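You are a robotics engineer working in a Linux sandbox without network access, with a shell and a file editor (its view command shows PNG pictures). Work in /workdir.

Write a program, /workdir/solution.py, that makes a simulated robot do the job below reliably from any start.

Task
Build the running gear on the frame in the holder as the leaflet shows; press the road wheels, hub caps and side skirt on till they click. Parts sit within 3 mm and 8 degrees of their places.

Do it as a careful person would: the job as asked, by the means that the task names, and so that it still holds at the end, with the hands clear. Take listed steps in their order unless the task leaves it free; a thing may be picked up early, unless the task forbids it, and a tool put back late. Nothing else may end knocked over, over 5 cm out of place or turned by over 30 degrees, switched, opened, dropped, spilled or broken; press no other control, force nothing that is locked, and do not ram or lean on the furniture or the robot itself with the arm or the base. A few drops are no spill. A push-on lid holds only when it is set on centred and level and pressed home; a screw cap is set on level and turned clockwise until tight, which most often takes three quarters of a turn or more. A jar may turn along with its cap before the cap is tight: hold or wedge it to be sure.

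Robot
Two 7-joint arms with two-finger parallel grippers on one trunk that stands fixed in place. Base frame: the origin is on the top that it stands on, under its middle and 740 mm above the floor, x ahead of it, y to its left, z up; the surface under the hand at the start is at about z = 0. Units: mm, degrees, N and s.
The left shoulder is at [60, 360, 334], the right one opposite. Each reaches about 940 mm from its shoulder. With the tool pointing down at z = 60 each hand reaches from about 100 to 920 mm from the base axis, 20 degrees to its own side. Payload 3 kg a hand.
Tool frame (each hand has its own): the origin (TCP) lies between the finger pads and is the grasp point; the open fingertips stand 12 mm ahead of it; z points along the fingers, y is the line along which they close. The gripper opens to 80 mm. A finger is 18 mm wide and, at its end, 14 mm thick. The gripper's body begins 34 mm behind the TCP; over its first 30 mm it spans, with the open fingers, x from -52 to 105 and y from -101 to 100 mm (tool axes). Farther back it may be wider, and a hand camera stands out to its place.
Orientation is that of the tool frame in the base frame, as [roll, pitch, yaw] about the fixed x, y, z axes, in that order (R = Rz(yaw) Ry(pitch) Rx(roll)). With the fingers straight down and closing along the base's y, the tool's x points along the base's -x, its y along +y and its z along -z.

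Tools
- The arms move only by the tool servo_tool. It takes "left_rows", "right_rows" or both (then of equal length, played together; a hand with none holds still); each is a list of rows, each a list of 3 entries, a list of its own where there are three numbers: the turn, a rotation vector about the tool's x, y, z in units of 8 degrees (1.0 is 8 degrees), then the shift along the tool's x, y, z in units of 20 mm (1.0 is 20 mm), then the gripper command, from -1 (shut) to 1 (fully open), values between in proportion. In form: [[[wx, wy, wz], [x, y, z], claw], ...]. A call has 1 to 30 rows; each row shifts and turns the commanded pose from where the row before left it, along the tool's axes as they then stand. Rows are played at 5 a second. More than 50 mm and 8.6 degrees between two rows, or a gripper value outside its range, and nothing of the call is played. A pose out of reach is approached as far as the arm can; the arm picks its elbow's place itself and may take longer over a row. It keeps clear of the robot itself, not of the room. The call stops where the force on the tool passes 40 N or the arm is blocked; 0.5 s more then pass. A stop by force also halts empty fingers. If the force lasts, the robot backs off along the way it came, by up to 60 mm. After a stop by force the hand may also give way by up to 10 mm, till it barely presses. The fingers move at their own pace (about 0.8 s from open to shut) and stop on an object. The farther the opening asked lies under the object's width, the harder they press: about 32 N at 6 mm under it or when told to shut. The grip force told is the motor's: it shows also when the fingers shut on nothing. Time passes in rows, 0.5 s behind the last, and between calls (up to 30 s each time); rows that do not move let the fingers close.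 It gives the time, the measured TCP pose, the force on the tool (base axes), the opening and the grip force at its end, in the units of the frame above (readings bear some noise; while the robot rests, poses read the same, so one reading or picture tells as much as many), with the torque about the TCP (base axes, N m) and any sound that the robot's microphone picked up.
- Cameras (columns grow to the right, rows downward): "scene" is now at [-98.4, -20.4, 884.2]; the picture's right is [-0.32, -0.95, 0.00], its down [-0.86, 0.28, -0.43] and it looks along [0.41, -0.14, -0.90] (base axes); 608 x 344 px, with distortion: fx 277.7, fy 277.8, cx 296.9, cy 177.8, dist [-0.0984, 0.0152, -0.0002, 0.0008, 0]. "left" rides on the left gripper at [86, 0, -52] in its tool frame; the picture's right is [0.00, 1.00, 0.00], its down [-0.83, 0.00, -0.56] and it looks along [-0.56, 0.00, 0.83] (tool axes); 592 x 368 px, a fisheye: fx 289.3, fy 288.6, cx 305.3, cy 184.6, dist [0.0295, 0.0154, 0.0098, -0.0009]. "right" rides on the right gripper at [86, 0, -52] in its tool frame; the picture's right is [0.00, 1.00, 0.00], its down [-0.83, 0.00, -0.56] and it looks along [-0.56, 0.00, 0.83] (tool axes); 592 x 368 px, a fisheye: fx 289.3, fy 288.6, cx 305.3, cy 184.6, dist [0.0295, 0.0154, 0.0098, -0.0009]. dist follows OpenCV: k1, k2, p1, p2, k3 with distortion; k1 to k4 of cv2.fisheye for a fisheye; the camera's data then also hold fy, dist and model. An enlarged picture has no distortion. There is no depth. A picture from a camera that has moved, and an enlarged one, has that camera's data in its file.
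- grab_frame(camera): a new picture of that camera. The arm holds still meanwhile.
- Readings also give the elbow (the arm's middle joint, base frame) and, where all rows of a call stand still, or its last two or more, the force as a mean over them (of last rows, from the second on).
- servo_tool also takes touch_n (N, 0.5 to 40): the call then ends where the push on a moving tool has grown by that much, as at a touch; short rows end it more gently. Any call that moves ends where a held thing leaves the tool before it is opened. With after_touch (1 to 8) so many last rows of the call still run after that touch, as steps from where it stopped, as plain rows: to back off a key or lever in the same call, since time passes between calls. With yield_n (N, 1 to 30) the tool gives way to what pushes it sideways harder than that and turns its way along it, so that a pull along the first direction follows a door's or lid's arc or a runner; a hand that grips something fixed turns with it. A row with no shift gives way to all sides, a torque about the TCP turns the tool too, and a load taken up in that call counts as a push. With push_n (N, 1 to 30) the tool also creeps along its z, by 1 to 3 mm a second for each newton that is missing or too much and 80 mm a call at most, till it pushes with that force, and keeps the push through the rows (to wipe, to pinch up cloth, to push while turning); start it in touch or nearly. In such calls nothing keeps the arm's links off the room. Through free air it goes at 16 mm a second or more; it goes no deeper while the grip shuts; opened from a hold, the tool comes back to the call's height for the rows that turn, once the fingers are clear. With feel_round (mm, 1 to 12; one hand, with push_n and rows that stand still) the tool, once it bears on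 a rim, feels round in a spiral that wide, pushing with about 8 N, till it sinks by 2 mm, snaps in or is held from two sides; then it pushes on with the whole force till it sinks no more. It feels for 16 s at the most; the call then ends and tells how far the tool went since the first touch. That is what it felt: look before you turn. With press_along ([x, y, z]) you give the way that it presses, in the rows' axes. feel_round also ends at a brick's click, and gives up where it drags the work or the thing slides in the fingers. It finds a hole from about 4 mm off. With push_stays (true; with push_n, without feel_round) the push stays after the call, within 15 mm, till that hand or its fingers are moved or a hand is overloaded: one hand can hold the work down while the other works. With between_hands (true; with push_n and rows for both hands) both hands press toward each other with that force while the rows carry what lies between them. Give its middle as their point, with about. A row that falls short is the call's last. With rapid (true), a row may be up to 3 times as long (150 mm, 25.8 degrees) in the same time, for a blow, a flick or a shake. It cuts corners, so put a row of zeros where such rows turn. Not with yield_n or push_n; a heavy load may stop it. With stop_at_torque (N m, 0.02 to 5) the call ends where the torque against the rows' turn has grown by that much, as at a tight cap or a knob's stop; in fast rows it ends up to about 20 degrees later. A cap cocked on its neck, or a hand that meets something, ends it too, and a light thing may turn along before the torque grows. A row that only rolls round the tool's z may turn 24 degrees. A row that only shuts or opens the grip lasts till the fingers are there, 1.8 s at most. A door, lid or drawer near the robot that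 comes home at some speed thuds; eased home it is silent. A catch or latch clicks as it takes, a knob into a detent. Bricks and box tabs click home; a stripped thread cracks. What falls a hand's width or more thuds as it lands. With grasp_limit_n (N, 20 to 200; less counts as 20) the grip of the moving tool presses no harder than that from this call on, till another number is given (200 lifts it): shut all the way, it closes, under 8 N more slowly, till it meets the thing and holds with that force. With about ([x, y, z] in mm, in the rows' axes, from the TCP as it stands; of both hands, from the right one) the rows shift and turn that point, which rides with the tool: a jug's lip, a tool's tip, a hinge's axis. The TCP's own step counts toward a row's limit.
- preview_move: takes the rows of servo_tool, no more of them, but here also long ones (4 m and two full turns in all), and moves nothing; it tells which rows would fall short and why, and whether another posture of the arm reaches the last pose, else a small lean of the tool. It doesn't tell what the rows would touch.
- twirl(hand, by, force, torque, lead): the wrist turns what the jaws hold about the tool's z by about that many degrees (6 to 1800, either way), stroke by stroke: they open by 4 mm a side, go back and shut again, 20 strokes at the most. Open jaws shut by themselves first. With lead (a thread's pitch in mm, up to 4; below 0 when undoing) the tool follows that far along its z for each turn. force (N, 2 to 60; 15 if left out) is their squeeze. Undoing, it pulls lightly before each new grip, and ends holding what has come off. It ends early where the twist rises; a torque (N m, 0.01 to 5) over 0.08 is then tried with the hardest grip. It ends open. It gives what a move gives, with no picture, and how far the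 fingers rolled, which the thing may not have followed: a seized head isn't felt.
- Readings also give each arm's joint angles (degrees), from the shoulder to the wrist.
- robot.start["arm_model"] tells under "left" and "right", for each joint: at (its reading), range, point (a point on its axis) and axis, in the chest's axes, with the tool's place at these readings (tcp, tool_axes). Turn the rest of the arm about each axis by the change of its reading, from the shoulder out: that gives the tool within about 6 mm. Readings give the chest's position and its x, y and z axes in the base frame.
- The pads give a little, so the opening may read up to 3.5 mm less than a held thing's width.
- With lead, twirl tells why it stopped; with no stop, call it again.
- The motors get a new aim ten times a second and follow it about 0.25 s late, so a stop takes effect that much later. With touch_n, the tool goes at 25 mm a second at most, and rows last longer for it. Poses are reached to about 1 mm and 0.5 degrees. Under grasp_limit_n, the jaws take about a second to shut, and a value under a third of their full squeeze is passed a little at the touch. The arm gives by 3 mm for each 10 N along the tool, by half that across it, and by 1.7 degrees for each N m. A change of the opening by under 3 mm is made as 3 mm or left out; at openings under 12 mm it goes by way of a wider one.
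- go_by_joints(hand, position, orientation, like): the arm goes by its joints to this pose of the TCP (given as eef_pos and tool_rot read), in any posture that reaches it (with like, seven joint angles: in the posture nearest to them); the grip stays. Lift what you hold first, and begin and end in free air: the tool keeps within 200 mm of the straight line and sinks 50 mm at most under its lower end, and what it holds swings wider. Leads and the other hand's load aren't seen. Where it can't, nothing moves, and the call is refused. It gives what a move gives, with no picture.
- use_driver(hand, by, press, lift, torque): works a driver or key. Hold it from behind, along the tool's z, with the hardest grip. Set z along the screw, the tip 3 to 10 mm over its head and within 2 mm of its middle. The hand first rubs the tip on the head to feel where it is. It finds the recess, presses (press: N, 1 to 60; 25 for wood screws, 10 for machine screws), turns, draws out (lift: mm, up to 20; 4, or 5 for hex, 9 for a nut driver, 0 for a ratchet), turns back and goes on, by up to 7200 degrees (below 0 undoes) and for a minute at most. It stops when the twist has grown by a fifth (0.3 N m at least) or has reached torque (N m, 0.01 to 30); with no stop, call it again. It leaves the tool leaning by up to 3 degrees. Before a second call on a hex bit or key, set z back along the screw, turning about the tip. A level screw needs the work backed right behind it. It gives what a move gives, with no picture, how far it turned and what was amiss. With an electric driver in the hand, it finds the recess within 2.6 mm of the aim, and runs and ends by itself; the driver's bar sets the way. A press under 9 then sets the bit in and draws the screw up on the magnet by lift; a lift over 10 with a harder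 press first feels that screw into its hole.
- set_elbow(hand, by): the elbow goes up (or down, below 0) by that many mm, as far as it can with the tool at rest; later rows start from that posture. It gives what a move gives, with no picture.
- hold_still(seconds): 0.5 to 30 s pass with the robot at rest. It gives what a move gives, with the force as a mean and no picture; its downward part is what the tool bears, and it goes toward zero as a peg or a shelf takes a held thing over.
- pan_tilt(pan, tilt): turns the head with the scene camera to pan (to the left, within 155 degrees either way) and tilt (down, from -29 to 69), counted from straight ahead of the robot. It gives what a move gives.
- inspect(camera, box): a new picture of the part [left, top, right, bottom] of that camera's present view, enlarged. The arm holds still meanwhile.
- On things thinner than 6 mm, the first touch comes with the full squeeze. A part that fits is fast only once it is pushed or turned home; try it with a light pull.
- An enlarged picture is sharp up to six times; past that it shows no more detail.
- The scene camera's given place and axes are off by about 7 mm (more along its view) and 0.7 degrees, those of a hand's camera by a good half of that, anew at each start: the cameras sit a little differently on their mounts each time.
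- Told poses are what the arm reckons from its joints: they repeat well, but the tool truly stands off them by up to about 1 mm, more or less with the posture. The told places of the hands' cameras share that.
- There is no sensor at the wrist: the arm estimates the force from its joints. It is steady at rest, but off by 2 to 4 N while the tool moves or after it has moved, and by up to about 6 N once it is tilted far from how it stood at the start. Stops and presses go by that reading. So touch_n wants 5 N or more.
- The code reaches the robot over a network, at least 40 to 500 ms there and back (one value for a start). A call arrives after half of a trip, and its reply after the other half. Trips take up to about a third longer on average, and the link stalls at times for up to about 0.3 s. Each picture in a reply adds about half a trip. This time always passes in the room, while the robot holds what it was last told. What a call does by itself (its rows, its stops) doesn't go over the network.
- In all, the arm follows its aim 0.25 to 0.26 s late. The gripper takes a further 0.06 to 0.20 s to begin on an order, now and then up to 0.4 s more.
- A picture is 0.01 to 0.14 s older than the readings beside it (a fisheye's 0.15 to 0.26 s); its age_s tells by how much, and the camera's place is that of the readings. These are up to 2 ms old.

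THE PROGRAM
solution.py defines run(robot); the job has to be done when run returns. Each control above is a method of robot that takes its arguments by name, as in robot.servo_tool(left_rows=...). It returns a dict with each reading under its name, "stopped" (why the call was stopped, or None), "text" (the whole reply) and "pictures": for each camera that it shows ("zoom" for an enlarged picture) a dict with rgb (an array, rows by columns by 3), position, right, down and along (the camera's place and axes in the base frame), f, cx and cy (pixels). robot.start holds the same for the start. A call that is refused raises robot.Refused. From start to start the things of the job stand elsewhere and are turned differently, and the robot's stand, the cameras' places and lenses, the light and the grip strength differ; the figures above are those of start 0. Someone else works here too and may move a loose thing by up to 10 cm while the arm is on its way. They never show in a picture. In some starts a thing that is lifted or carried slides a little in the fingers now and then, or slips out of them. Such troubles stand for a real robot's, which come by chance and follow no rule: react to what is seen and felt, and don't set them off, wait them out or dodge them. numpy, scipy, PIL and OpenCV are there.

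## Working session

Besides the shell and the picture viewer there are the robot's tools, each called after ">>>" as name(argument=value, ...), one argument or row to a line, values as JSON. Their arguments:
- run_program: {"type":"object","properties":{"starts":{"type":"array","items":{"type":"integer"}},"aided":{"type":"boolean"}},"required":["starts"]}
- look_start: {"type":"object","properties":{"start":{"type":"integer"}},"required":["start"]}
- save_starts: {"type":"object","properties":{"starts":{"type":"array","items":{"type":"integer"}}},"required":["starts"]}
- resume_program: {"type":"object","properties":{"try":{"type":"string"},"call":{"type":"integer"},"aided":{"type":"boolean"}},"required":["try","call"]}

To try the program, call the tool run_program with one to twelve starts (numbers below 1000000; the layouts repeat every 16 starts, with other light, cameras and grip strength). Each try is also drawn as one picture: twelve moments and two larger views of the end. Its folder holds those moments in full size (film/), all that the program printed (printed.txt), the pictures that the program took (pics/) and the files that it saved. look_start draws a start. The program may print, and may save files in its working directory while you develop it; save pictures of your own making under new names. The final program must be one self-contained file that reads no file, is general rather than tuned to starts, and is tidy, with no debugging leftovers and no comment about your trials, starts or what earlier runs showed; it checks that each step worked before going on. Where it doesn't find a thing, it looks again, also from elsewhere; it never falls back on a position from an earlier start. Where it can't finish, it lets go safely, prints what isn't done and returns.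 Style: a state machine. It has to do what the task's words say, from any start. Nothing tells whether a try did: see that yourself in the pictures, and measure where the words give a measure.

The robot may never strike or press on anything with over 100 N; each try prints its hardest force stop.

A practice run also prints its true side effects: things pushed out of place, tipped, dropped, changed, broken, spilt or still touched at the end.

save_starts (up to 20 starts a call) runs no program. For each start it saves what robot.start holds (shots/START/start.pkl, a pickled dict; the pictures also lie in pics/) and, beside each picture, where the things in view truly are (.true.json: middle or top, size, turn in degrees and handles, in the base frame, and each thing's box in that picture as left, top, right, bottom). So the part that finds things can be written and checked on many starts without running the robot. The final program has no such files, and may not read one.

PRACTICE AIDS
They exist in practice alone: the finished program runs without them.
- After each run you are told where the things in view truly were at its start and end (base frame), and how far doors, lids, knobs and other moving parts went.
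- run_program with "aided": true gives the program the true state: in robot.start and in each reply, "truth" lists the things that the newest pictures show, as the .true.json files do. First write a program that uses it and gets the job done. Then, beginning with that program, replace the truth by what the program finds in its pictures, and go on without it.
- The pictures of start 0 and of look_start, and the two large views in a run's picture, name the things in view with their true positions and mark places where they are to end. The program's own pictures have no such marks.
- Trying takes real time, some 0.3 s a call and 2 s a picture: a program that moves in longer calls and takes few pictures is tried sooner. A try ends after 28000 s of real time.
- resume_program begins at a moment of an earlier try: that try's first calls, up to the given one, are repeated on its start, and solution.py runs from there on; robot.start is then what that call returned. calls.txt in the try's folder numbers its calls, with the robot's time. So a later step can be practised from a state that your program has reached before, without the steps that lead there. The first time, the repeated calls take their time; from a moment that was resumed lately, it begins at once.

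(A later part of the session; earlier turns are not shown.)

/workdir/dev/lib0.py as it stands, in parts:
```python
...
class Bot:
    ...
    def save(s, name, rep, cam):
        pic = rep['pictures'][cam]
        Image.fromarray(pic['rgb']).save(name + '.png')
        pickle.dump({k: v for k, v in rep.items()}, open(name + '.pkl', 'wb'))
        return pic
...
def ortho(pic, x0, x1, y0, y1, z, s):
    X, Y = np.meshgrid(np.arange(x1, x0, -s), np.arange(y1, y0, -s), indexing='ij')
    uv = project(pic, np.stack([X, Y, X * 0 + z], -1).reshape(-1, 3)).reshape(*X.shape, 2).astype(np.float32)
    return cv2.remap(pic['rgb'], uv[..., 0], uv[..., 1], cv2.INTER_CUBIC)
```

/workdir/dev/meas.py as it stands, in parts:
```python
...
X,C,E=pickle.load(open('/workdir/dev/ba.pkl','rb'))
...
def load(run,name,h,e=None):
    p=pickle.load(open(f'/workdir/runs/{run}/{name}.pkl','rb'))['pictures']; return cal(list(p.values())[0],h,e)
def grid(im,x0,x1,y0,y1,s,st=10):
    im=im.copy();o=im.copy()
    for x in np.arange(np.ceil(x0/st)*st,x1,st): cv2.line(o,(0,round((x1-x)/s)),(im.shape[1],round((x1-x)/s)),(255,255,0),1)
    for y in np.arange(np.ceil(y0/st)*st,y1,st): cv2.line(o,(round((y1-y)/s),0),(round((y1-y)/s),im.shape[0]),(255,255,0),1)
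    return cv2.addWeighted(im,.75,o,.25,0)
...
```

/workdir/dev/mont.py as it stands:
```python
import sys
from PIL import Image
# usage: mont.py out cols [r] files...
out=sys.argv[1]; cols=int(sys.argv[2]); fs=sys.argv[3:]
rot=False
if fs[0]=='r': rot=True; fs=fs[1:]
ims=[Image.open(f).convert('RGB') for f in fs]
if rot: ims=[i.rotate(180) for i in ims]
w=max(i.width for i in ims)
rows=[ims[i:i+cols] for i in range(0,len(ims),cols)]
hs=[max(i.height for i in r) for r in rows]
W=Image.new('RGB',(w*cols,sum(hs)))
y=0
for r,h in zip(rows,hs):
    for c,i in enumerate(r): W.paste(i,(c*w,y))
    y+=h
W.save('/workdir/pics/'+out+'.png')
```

View /workdir/pics/a.png

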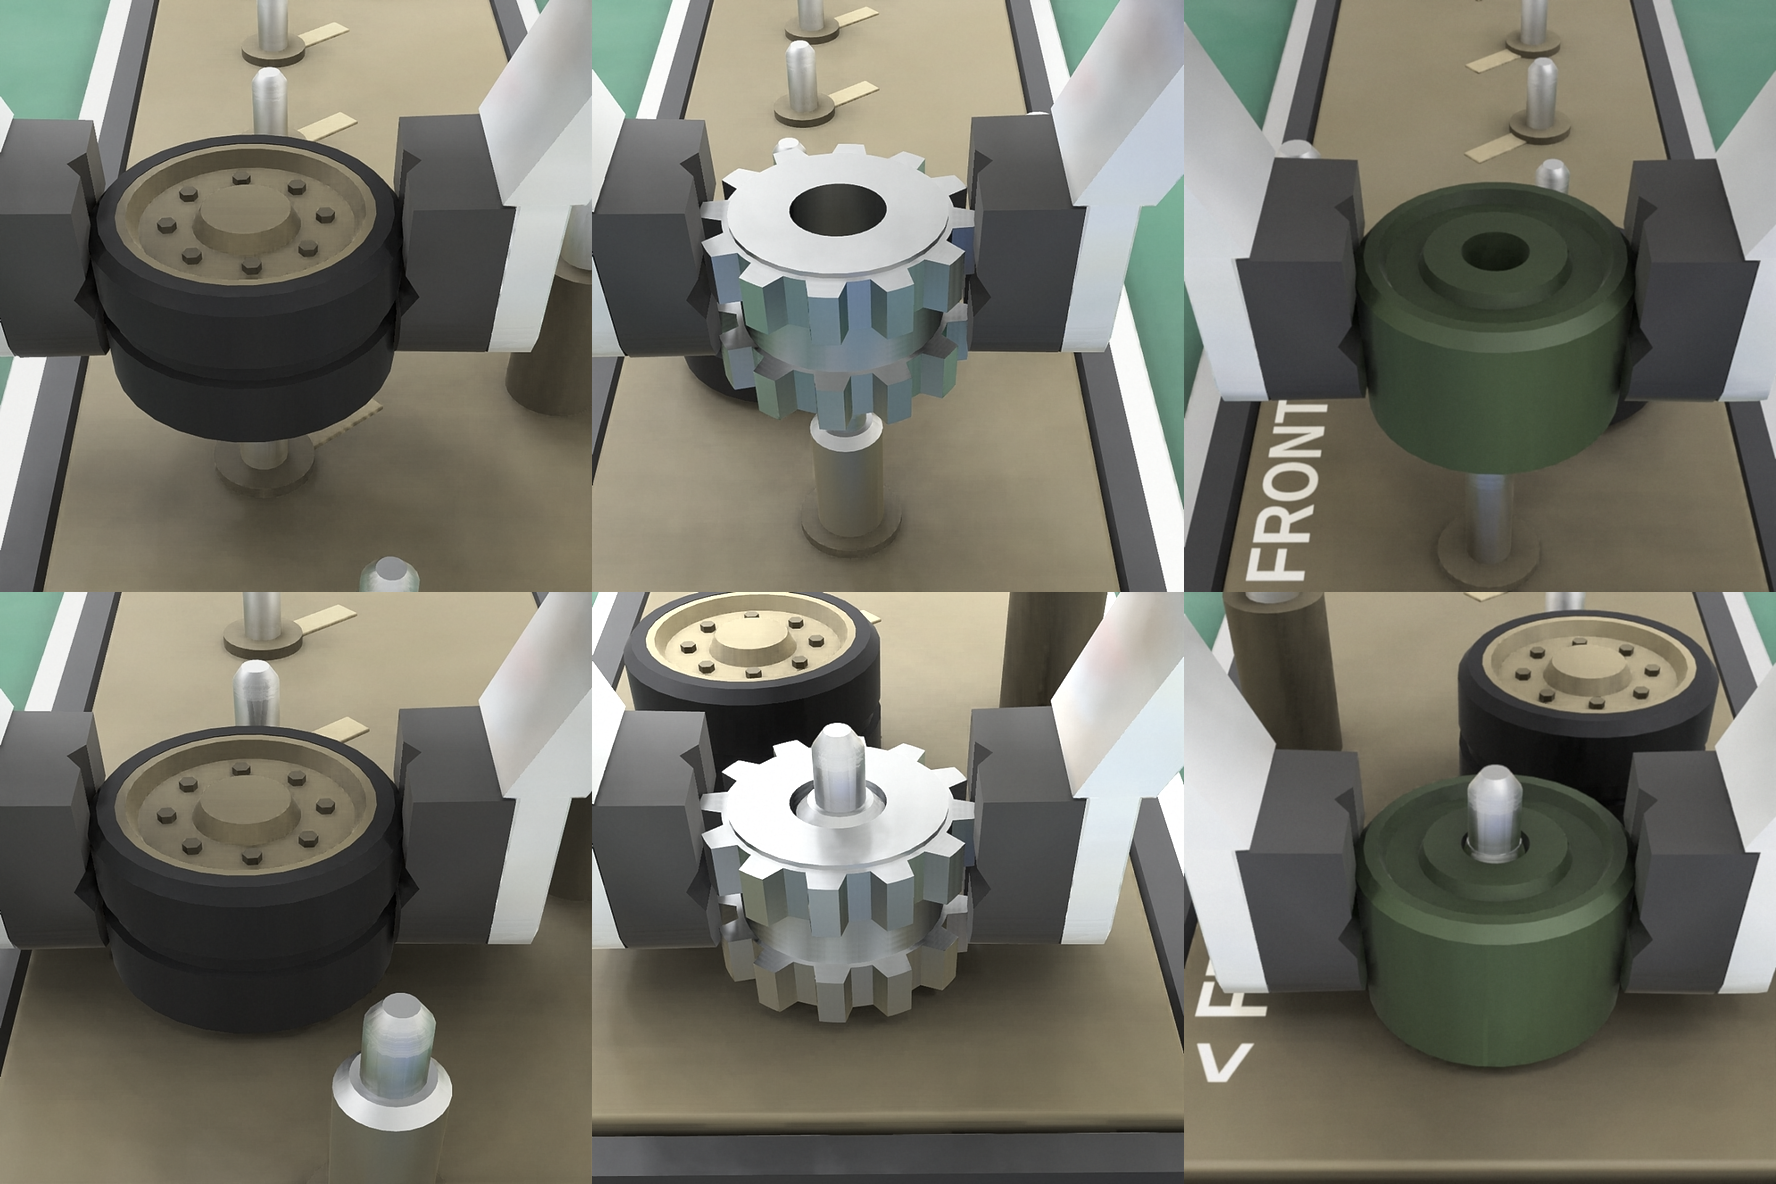

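View /workdir/pics/b.png

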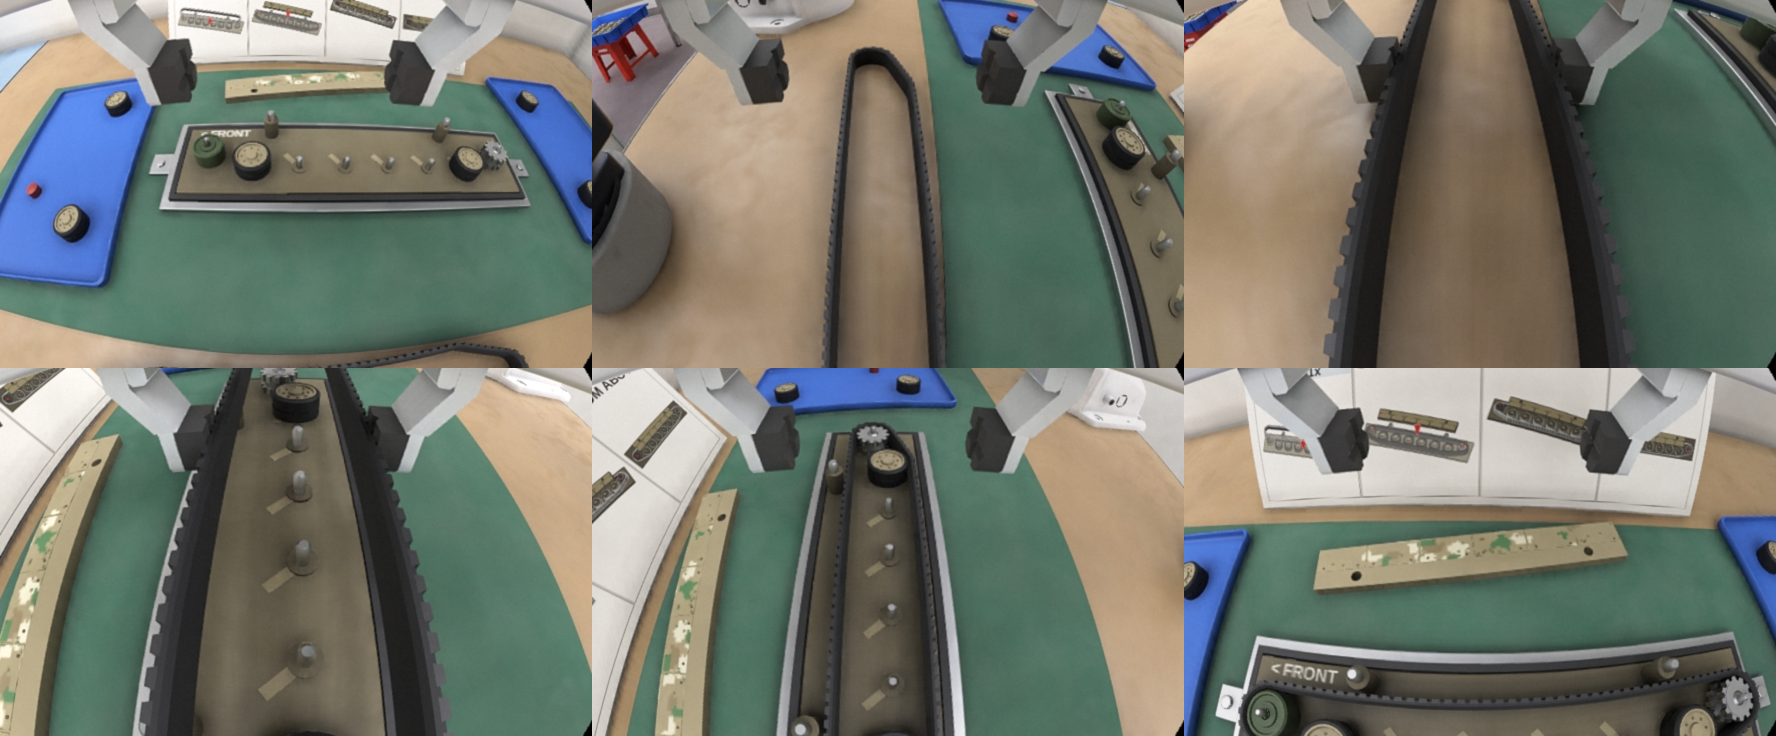

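View /workdir/pics/c.png

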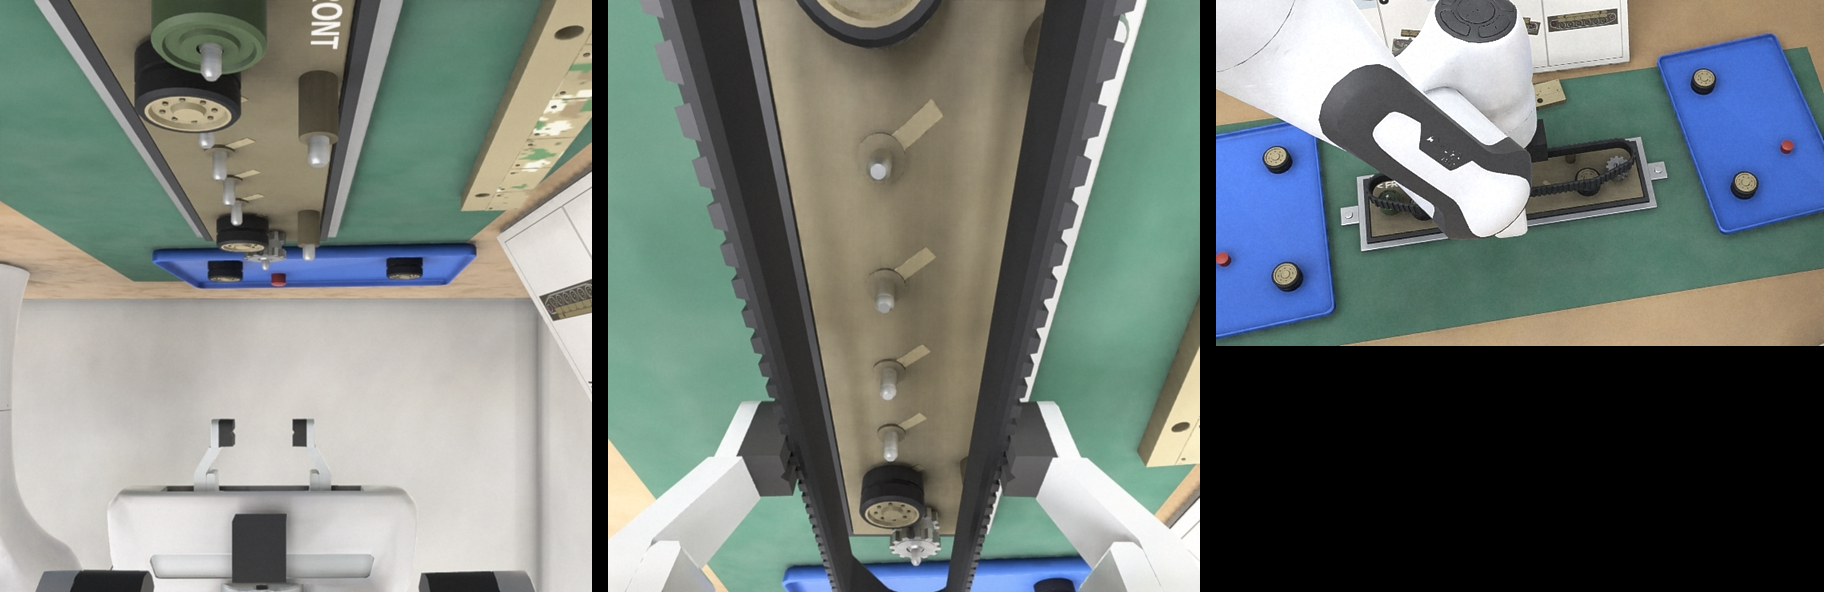

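View /workdir/runs/009_start17/film.png

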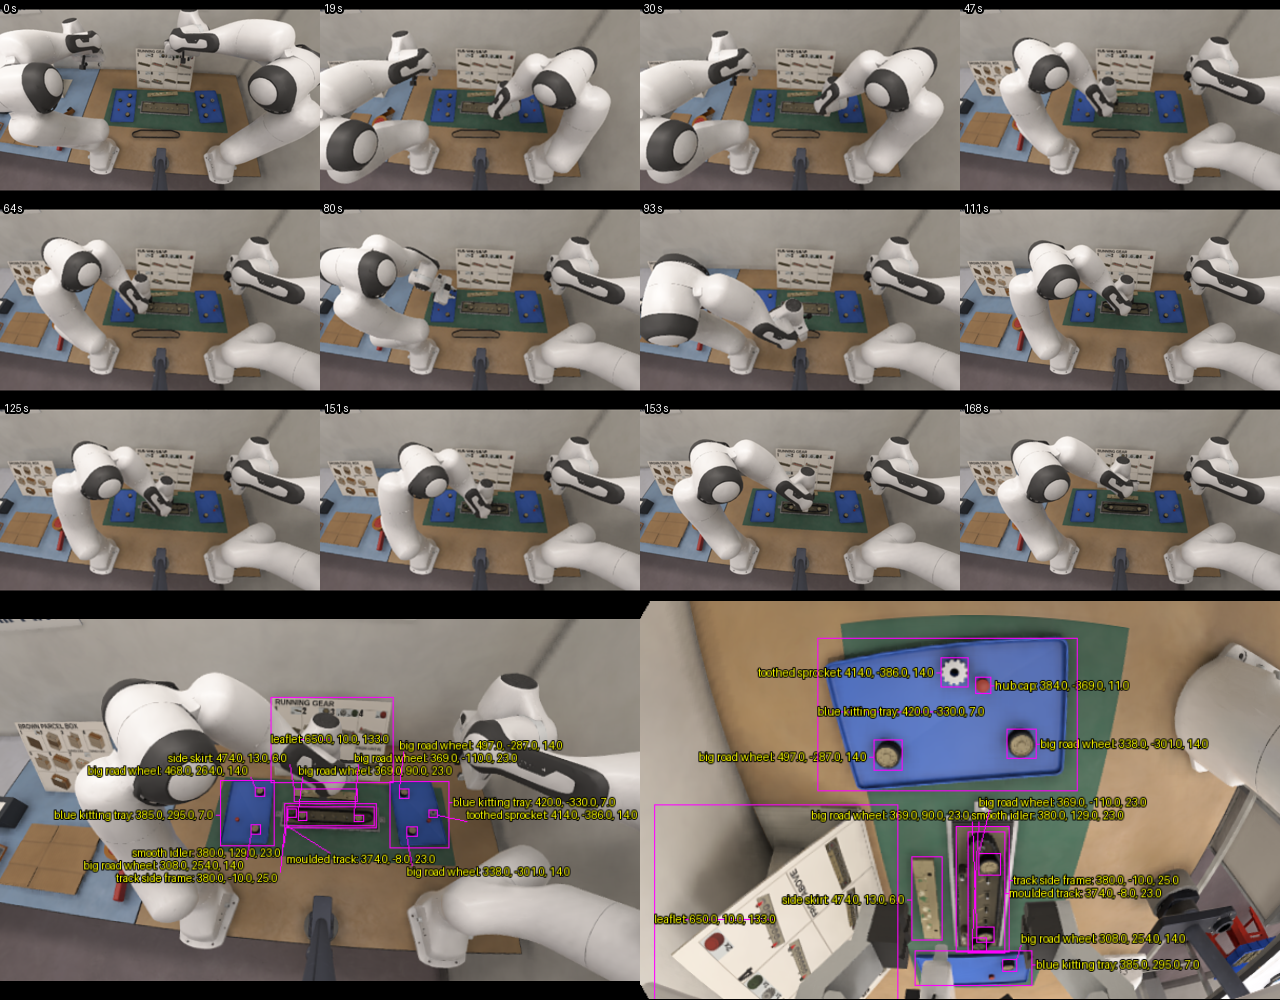

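```bash
cd /workdir; ls shots/0 shots/0/pics; python - <<'E'
import pickle,numpy as np,cv2
exec(open('dev/lib0.py').read())
ims=[]
for s in range(16):
    st=pickle.load(open(f'shots/{s}/start.pkl','rb'))
    ims.append(ortho(st['pictures']['scene'],0,700,-660,660,10,3))
M=np.vstack([np.hstack(ims[i:i+4]) for i in range(0,16,4)])
Image.fromarray(M).save('pics/a.png')
print(st.keys()); print(st['arm_model']['left'])
print({k:(v if k!='rgb' else v.shape) for k,v in st['pictures']['left'].items()})
E
```

```text
shots/0:
pics
start.pkl

shots/0/pics:
000_left.json
000_left.png
000_left.true.json
000_right.json
000_right.png
000_right.true.json
000_scene.json
000_scene.png
000_scene.true.json
dict_keys(['stopped', 'text', 'time', 'left_eef_pos', 'left_tool_rot', 'left_force', 'left_moment', 'left_finger_gap', 'left_grasp_force', 'left_joint angles', 'left_elbow', 'right_eef_pos', 'right_tool_rot', 'right_force', 'right_moment', 'right_finger_gap', 'right_grasp_force', 'right_joint angles', 'right_elbow', 'chest position', 'chest axes', 'head pan, tilt', 'pictures', 'arm_model'])
{'at': [-31.13, -42.93, 3.69, 160.58, 2.87, 62.31, -29.74], 'range': [[-164.0, 164.0], [-99.0, 99.0], [-164.0, 164.0], [6.0, 174.0], [-164.0, 164.0], [-33.0, 179.0], [-209.0, 119.0]], 'point': [[60.0, 360.0, 0.0], [60.0, 360.0, 0.0], [-124.2, 248.7, 231.4], [-69.9, 275.3, 287.5], [260.6, 459.5, 182.1], [260.6, 459.5, 182.1], [337.1, 503.1, 75.1]], 'axis': [[0.0, 0.0, -1.0], [-0.517, 0.856, 0.0], [0.583, 0.3521, -0.7322], [-0.4755, 0.8786, 0.0439], [-0.7689, -0.4394, 0.4645], [-0.4964, 0.8681, -0.0005], [-0.0005, 0.0003, 1.0]], 'slides': [False, False, False, False, False, False, False], 'tcp': [337.1, 503.1, -24.9], 'tool_axes': [[-1.0, -0.0004, -0.0005], [-0.0004, 1.0, -0.0003], [0.0005, -0.0003, -1.0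]]}
{'position': array([250.6, 503.1, 360.4]), 'right': array([1.2e-03, 1.0e+00, 5.0e-04]), 'down': array([ 0.8268, -0.0013,  0.5625]), 'along': array([ 5.625e-01, -3.000e-04, -8.268e-01]), 'f': 289.3, 'cx': 305.3, 'cy': 184.6, 'fy': 288.6, 'dist': array([ 0.0295,  0.0154,  0.0098, -0.0009]), 'model': 'fisheye', 'age_s': 0.182, 'rgb': (368, 592, 3)}
```

View /workdir/pics/a.png

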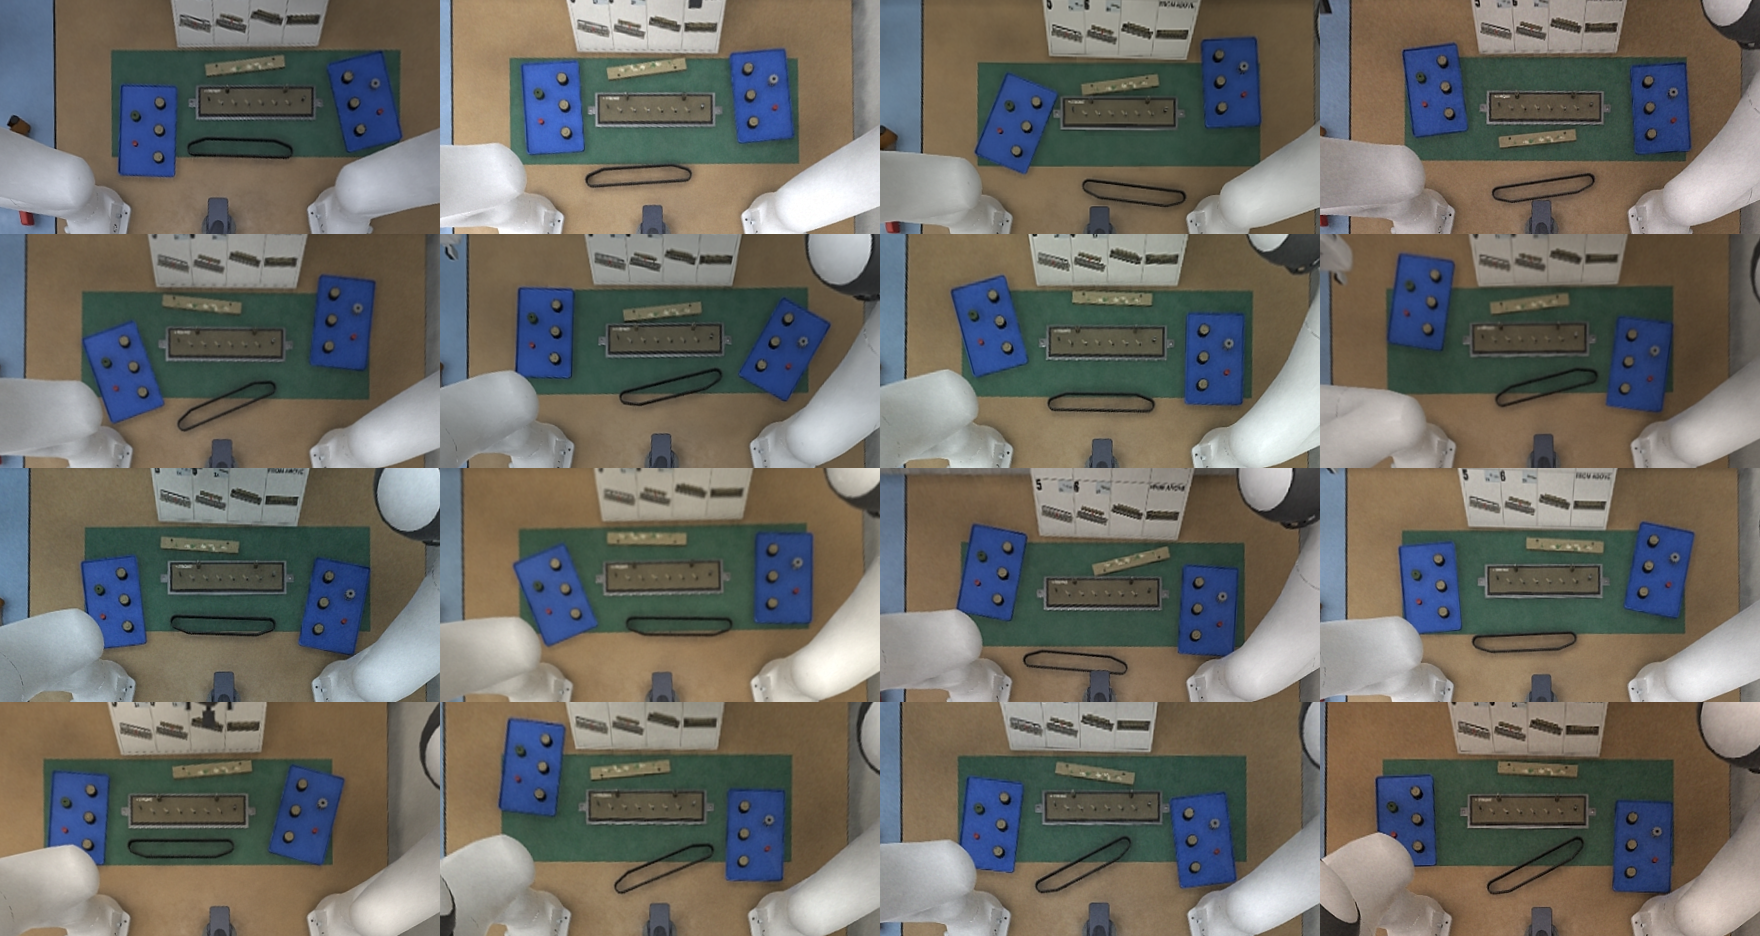

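```bash
cd /workdir; cat dev/meas.py; sed -n 1,200p dev/ba.py | head -80; cat dev/e3.py | head -40; ls runs/004_start4 runs/005_start4 runs/006_start4 runs/008_start5 | grep -v png | tr '\n' ' '
```

```text
import sys; sys.path.insert(0,'/workdir/dev')
from lib0 import *
from scipy.optimize import least_squares
np.set_printoptions(suppress=True,linewidth=150,precision=2)
X,C,E=pickle.load(open('/workdir/dev/ba.pkl','rb'))
MOUNT=np.array([[0,1,0],[-.8267,0,-.5627],[-.5627,0,.8267]]) # rows: right, down, along in tool axes
def cal(pic,h,e=None):
    pic=dict(pic); A=np.stack([pic['right'],pic['down'],pic['along']],1); R=A@MOUNT
    c=C[h].copy(); c[2]+=2.5
    dR=R@Rot.from_rotvec(c[3:],degrees=True).as_matrix()@R.T
    pic['position']=pic['position']+R@c[:3]-np.array([.7,.6,0])
    if e is not None: pic['position']=pic['position']+e[:3]; dR=Rot.from_rotvec(e[3:],degrees=True).as_matrix()@dR
    for a in('right','down','along'): pic[a]=dR@pic[a]
    return pic
def load(run,name,h,e=None):
    p=pickle.load(open(f'/workdir/runs/{run}/{name}.pkl','rb'))['pictures']; return cal(list(p.values())[0],h,e)
def grid(im,x0,x1,y0,y1,s,st=10):
    im=im.copy();o=im.copy()
    for x in np.arange(np.ceil(x0/st)*st,x1,st): cv2.line(o,(0,round((x1-x)/s)),(im.shape[1],round((x1-x)/s)),(255,255,0),1)
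    for y in np.arange(np.ceil(y0/st)*st,y1,st): cv2.line(o,(round((y1-y)/s),0),(round((y1-y)/s),im.shape[0]),(255,255,0),1)
    return cv2.addWeighted(im,.75,o,.25,0)
def tri(obs):
    r=least_squares(lambda P:np.concatenate([project(p,P)[0]-uv for p,uv in obs]),[400,0,10.]); return r.x,r.fun
if __name__=='__main__':
    R5='005_start4'
    z={k:load(R5,f'z{k}','right' if k<12 else 'left',E[k]) for k in range(19)}
    # straight edges along y: x and z from two yaw-0 views plus the yaw 90 views
    def prof(p,zz,y):
        xs=np.arange(320,440,.1); uv=project(p,np.stack([xs,xs*0+y,xs*0+zz],-1)).astype(np.float32)
        v=cv2.remap(p['rgb'].astype(np.float32),uv[None,:,0],uv[None,:,1],cv2.INTER_LINEAR)[0].sum(1)
        g=np.convolve(np.gradient(v),np.ones(5),'same'); 
        return [(round(xs[i]-380,1),int(g[i])) for i in range(3,len(g)-3) if abs(g[i])>25 and abs(g[i])==np.abs(g[i-3:i+4]).max()]
    for zz in (8,14):
      for k,y in ((1,-10),(9,30),(9,-10),(5,-10),(11,-10)): print(zz,k,prof(z[k],zz,y))
    ims=[grid(ortho(z[k],320,440,-200,180,14,.25),320,440,-200,180,.25) for k in (0,11,16)]
    Image.fromarray(np.vstack(ims)).save('/workdir/pics/a.png')
import sys; sys.path.insert(0,'/workdir/dev')
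from lib0 import *
from scipy.optimize import least_squares
np.set_printoptions(suppress=True,linewidth=150)
D='/workdir/runs/005_start4/'
T={'id':[378,130,42],'pL':[407,75,46],'pR':[407,-95,46],'sp':[378,-150,42]}
for i in range(6): T[f'w{i+1}']=[366,90-40*i,31]
names=list(T); X0=np.array([T[n] for n in names],float)
reps=[pickle.load(open(D+f'z{k}.pkl','rb')) for k in range(19)]
for rep,(p,R) in zip(reps,pickle.load(open('/workdir/dev/poses5.pkl','rb'))): rep['R']=R;rep['p']=p
hands=['right']*12+['left']*7
def corr(rep,h,c,extra=None):
    pic=dict(rep['pictures']['zoom'])
    R=rep['R']
    dR=R@Rot.from_rotvec(c[3:],degrees=True).as_matrix()@R.T
    pic['position']=pic['position']+R@c[:3]
    if extra is not None:
        pic['position']=pic['position']+extra[:3]; dR=Rot.from_rotvec(extra[3:],degrees=True).as_matrix()@dR
    for a in('right','down','along'): pic[a]=dR@pic[a]
    return pic
def tip(pic,P,rng):
    s=0.1;n=int((rng+4)/s)
    g=np.arange(-n,n+1)*s
    X,Y=np.meshgrid(g,g)
    W=np.stack([X+P[0],Y+P[1],X*0+P[2]],-1).reshape(-1,3)
    uv=project(pic,W).reshape(2*n+1,2*n+1,2).astype(np.float32)
    c=project(pic,P)[0]
    if c.min()<8 or c.max()>584: return None
    im=cv2.remap(pic['rgb'][...,2].astype(np.float32),uv[...,0],uv[...,1],cv2.INTER_LINEAR,borderMode=cv2.BORDER_REPLICATE)
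    k=np.arange(-28,29)*s; r=np.hypot(*np.meshgrid(k,k))
    a=(r<1.6)*1.;b=((r>1.8)&(r<2.5))*1.
    sc=cv2.filter2D(im,-1,a/a.sum()-b/b.sum())
    sc[np.hypot(X,Y)>rng]=-999
    i,j=np.unravel_index(sc.argmax(),sc.shape)
    return uv[i,j],sc[i,j]
X=X0.copy(); C={'left':np.zeros(6),'right':np.zeros(6)}; E=np.zeros((19,6))
for it,rng in enumerate([8,5,3,2]):
    obs=[]
    for k,(rep,h) in enumerate(zip(reps,hands)):
        pic=corr(rep,h,C[h],E[k])
        for i,P in enumerate(X):
            d=P-pic['position']
            if -d[2]/np.linalg.norm(d)<0.68: continue
            t=tip(pic,P,rng)
            if t is not None and t[1]>15: obs.append((k,i,t[0]))
    def f(v):
        X=v[:30].reshape(10,3);C={'left':v[30:36],'right':v[36:42]};E=v[42:].reshape(19,6)
        pics=[corr(reps[k],hands[k],C[hands[k]],E[k]) for k in range(19)]
        r=[(project(pics[k],X[i])[0]-uv)/0.4 for k,i,uv in obs]
        return np.concatenate(r+[(E/np.array([.4,.4,.4,.08,.08,.08])).ravel(),v[30:42]/np.array([3,3,3,.4,.4,.4]*2)])
    r=least_squares(f,np.concatenate([X.ravel(),C['left'],C['right'],E.ravel()]),loss='soft_l1',max_nfev=25)
    v=r.x;X=v[:30].reshape(10,3);C={'left':v[30:36],'right':v[36:42]};E=v[42:].reshape(19,6)
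    print(len(obs),np.median(np.abs(r.fun[:2*len(obs)]))*.4)
for n,P in zip(names,X): print(n,(P-[380,-10,0]).round(2))
print(C);print(E.round(2))
pickle.dump((X,C,E),open('/workdir/dev/ba.pkl','wb'))
def gap(g): return g / 40 - 1
def truth(robot, name):
    return [(t['centre'], t['yaw'], t['tilt']) for t in robot.grab_frame(camera='scene')['truth'] if name in t['name']]
def run(robot):
    b = Bot(robot)
    b.move('right', [450, -324, 150], down(90), gap(50))
    b.move('right', [450, -324, 50], down(90))
    b.zoom('right', [205, 150, 405, 350], 'pre')
    b.move('right', [450, -324, 20], down(90), step=10)
    b.move('right', [450, -324, 20], claw=-1)
    print(b.last['right_grasp_force'])
    b.zoom('right', [225, 208, 385, 368], 'held0')
    b.move('right', [450, -324, 100])
    b.zoom('right', [225, 208, 385, 368], 'held1')
    b.move('right', [380, -100, 220], down(90))
    b.move('left', [380, 140, 180], down(-90, -56))
    b.grab('left', 'side0'); b.zoom('left', [190, 40, 420, 270], 'side0z')
    b.move('right', [380, -100, 220], down(0))
    b.grab('left', 'side1'); b.zoom('left', [190, 40, 420, 270], 'side1z')
    b.move('right', [380, -80, 240], down(90, -45))
    pic = b.grab('left', 'side2'); zoom_at(b, 'left', pic, [380, -80, 240], 45, 45, 'under')
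    b.move('left', [400, 330, 230], down(-90, 0))
    b.move('right', [369, -30, 100], down(90))
    b.move('right', [369, -30, 50], down(90))
    b.zoom('right', [205, 150, 405, 350], 'hover')
    b.move('right', [369, -30, 44], down(90))
    for z in range(42, 20, -2):
        b.move('right', [369, -30, z], down(90), still=2)
        if b.last['stopped'] or abs(b.last['right_force'][2]) > 32: break
    b.zoom('right', [205, 168, 405, 368], 'seated')
    p = b.cmd['right'][0]
    b.move('right', p, claw=gap(40))
    b.move('right', [369, -30, 80])
    b.zoom('right', [205, 100, 405, 300], 'after')
    print(truth(robot, 'wheel'))
runs/004_start4: calls.txt cap.pkl film frame0.pkl frame1.pkl frame2.pkl frame3.pkl framez0.pkl framez1.pkl framez2.pkl framez3.pkl framez4.pkl idler.pkl pics printed.txt skirt.pkl skirtz.pkl solution.py sprocket.pkl track.pkl track2.pkl trackz.pkl trackz2.pkl tray.pkl trayl.pkl wheel.pkl  runs/005_start4: calls.txt film pics printed.txt solution.py v0.pkl v1.pkl v10.pkl v11.pkl v12.pkl v13.pkl v14.pkl v15.pkl v16.pkl v17.pkl v18.pkl v2.pkl v3.pkl v4.pkl v5.pkl v6.pkl v7.pkl v8.pkl v9.pkl z0.pkl z1.pkl z10.pkl z11.pkl z12.pkl z13.pkl z14.pkl z15.pkl z16.pkl z17.pkl z18.pkl z2.pkl z3.pkl z4.pkl z5.pkl z6.pkl z7.pkl z8.pkl z9.pkl  runs/006_start4: after.pkl calls.txt film held0.pkl held1.pkl hover.pkl pics pre.pkl printed.txt seated.pkl side0.pkl side0z.pkl side1.pkl side1z.pkl side2.pkl solution.py under.pkl  runs/008_start5: calls.txt cap_after.pkl cap_held.pkl cap_pre.pkl film id_after.pkl id_held.pkl id_pre.pkl pics printed.txt solution.py sp_after.pkl sp_held.pkl sp_pre.pkl w4_after.pkl w4_held.pkl w4_pre.pkl 
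```

```bash
cd /workdir; R=runs/005_start4; python dev/mont.py a 3 r $R/v0.png $R/v1.png $R/v2.png $R/v3.png $R/v4.png $R/v5.png $R/v6.png $R/v7.png $R/v8.png $R/v9.png $R/v10.png $R/v11.png
```

```text
(no output)
```

View /workdir/pics/a.png

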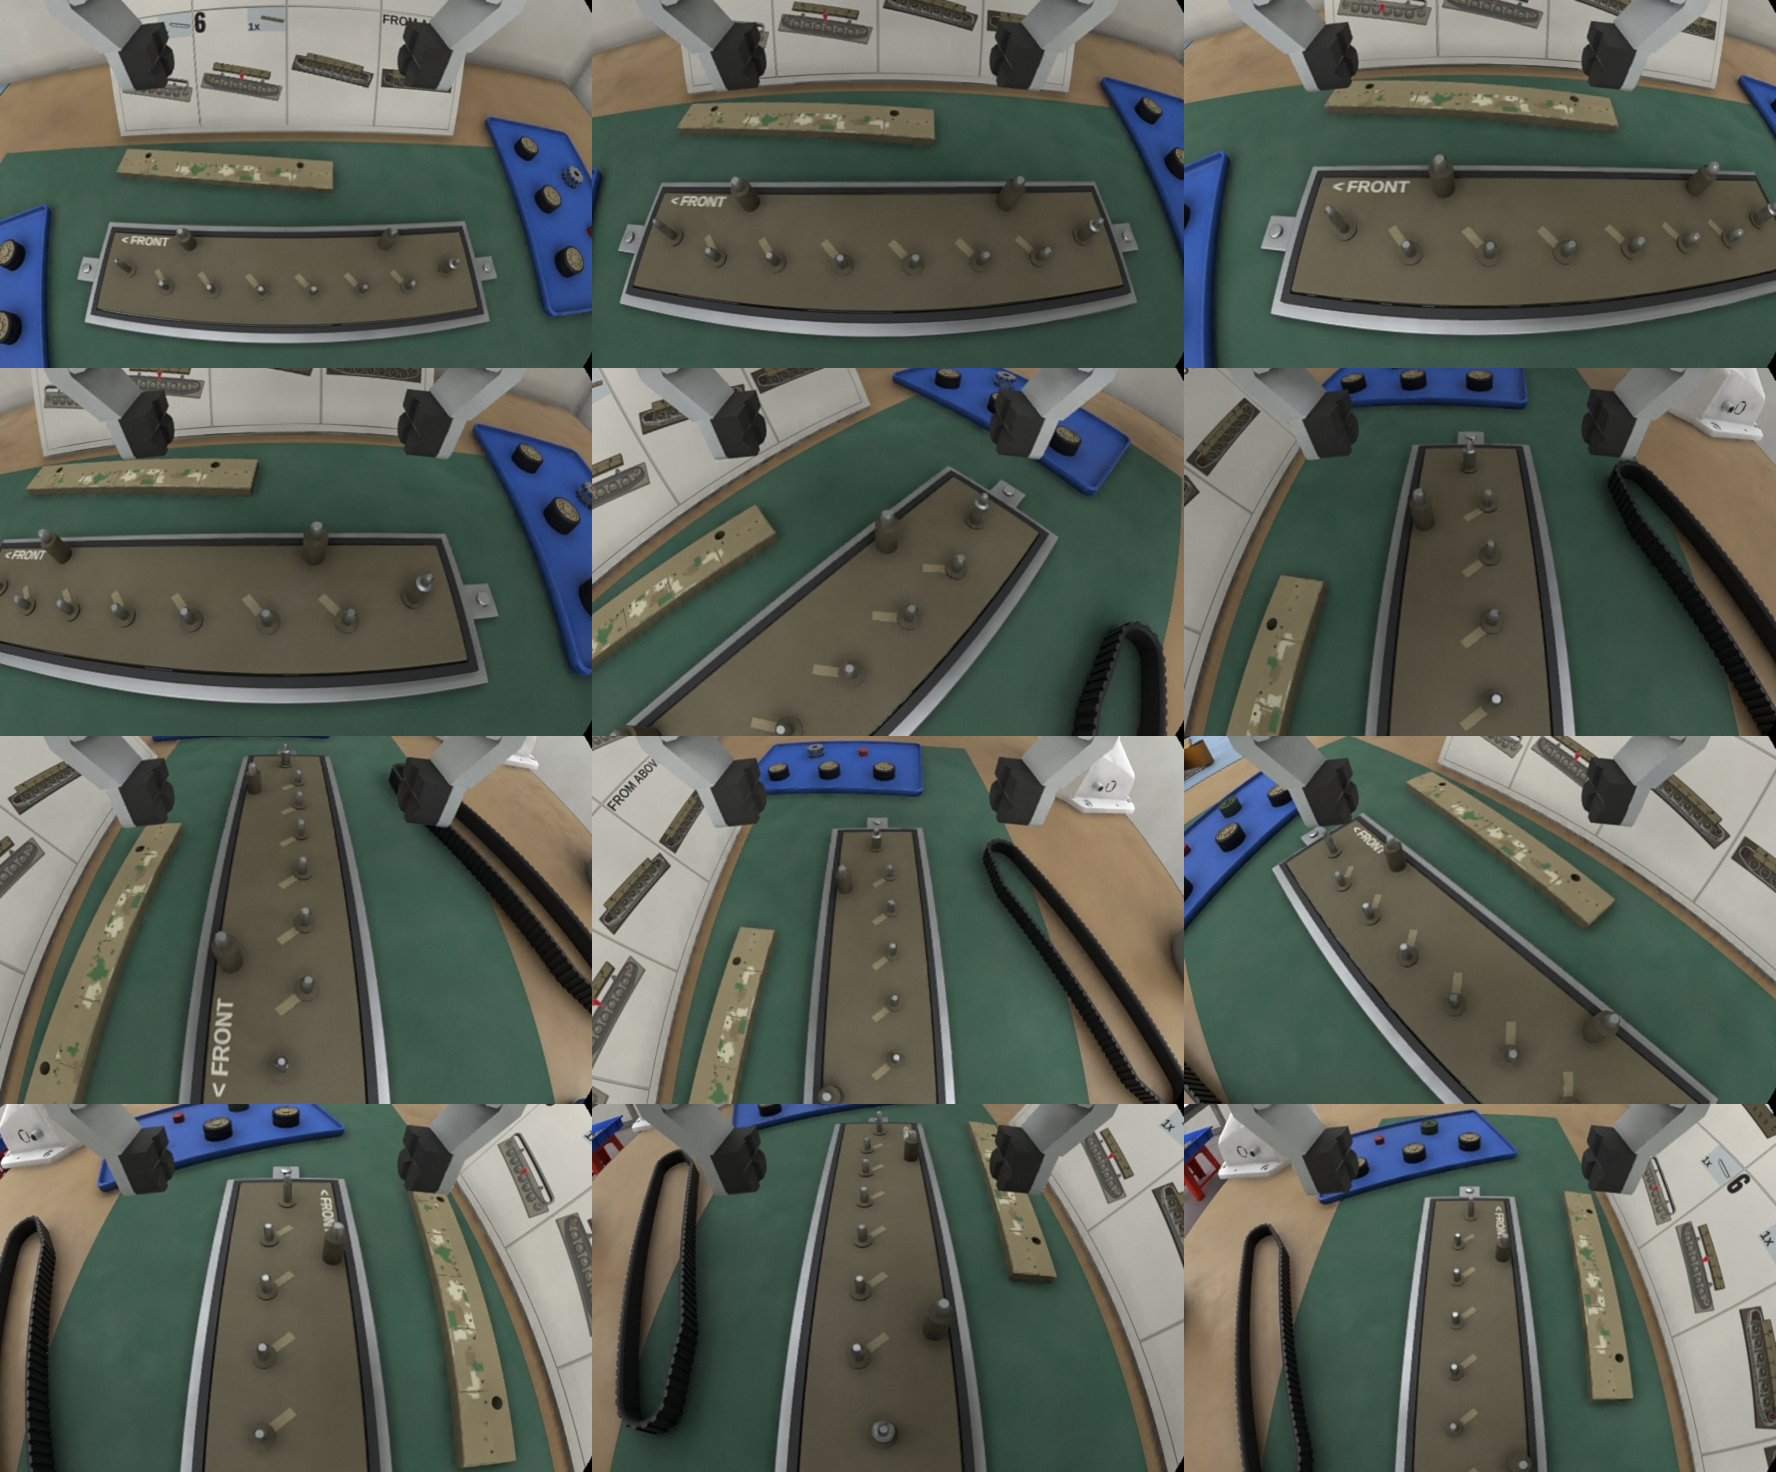

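```bash
cd /workdir/dev; cat > m2.py <<'E'
from meas import *
R5='005_start4'
print((X-[380.7,-9.4,2.5*0]).round(2))
z={k:load(R5,f'z{k}','right' if k<12 else 'left',E[k]) for k in range(19)}
ims=[]
for k,y in ((9,10),(10,-70),(5,-30),(2,50),(3,-70),(12,10)):
    ims.append(grid(ortho(z[k],360,400,y-20,y+20,14,.07),360,400,y-20,y+20,.07,5))
Image.fromarray(np.vstack([np.hstack(ims[:3]),np.hstack(ims[3:])])).save('/workdir/pics/a.png')
E
python m2.py
```

```text
[[   0.31  139.02   39.8 ]
 [  28.48   84.74   44.5 ]
 [  28.68  -84.94   44.52]
 [   0.57 -138.94   39.4 ]
 [ -11.61   99.91   28.7 ]
 [ -11.54   60.01   28.64]
 [ -11.52   20.02   28.74]
 [ -11.51  -19.92   28.71]
 [ -11.5   -59.88   28.71]
 [ -11.48  -99.93   28.82]]
```

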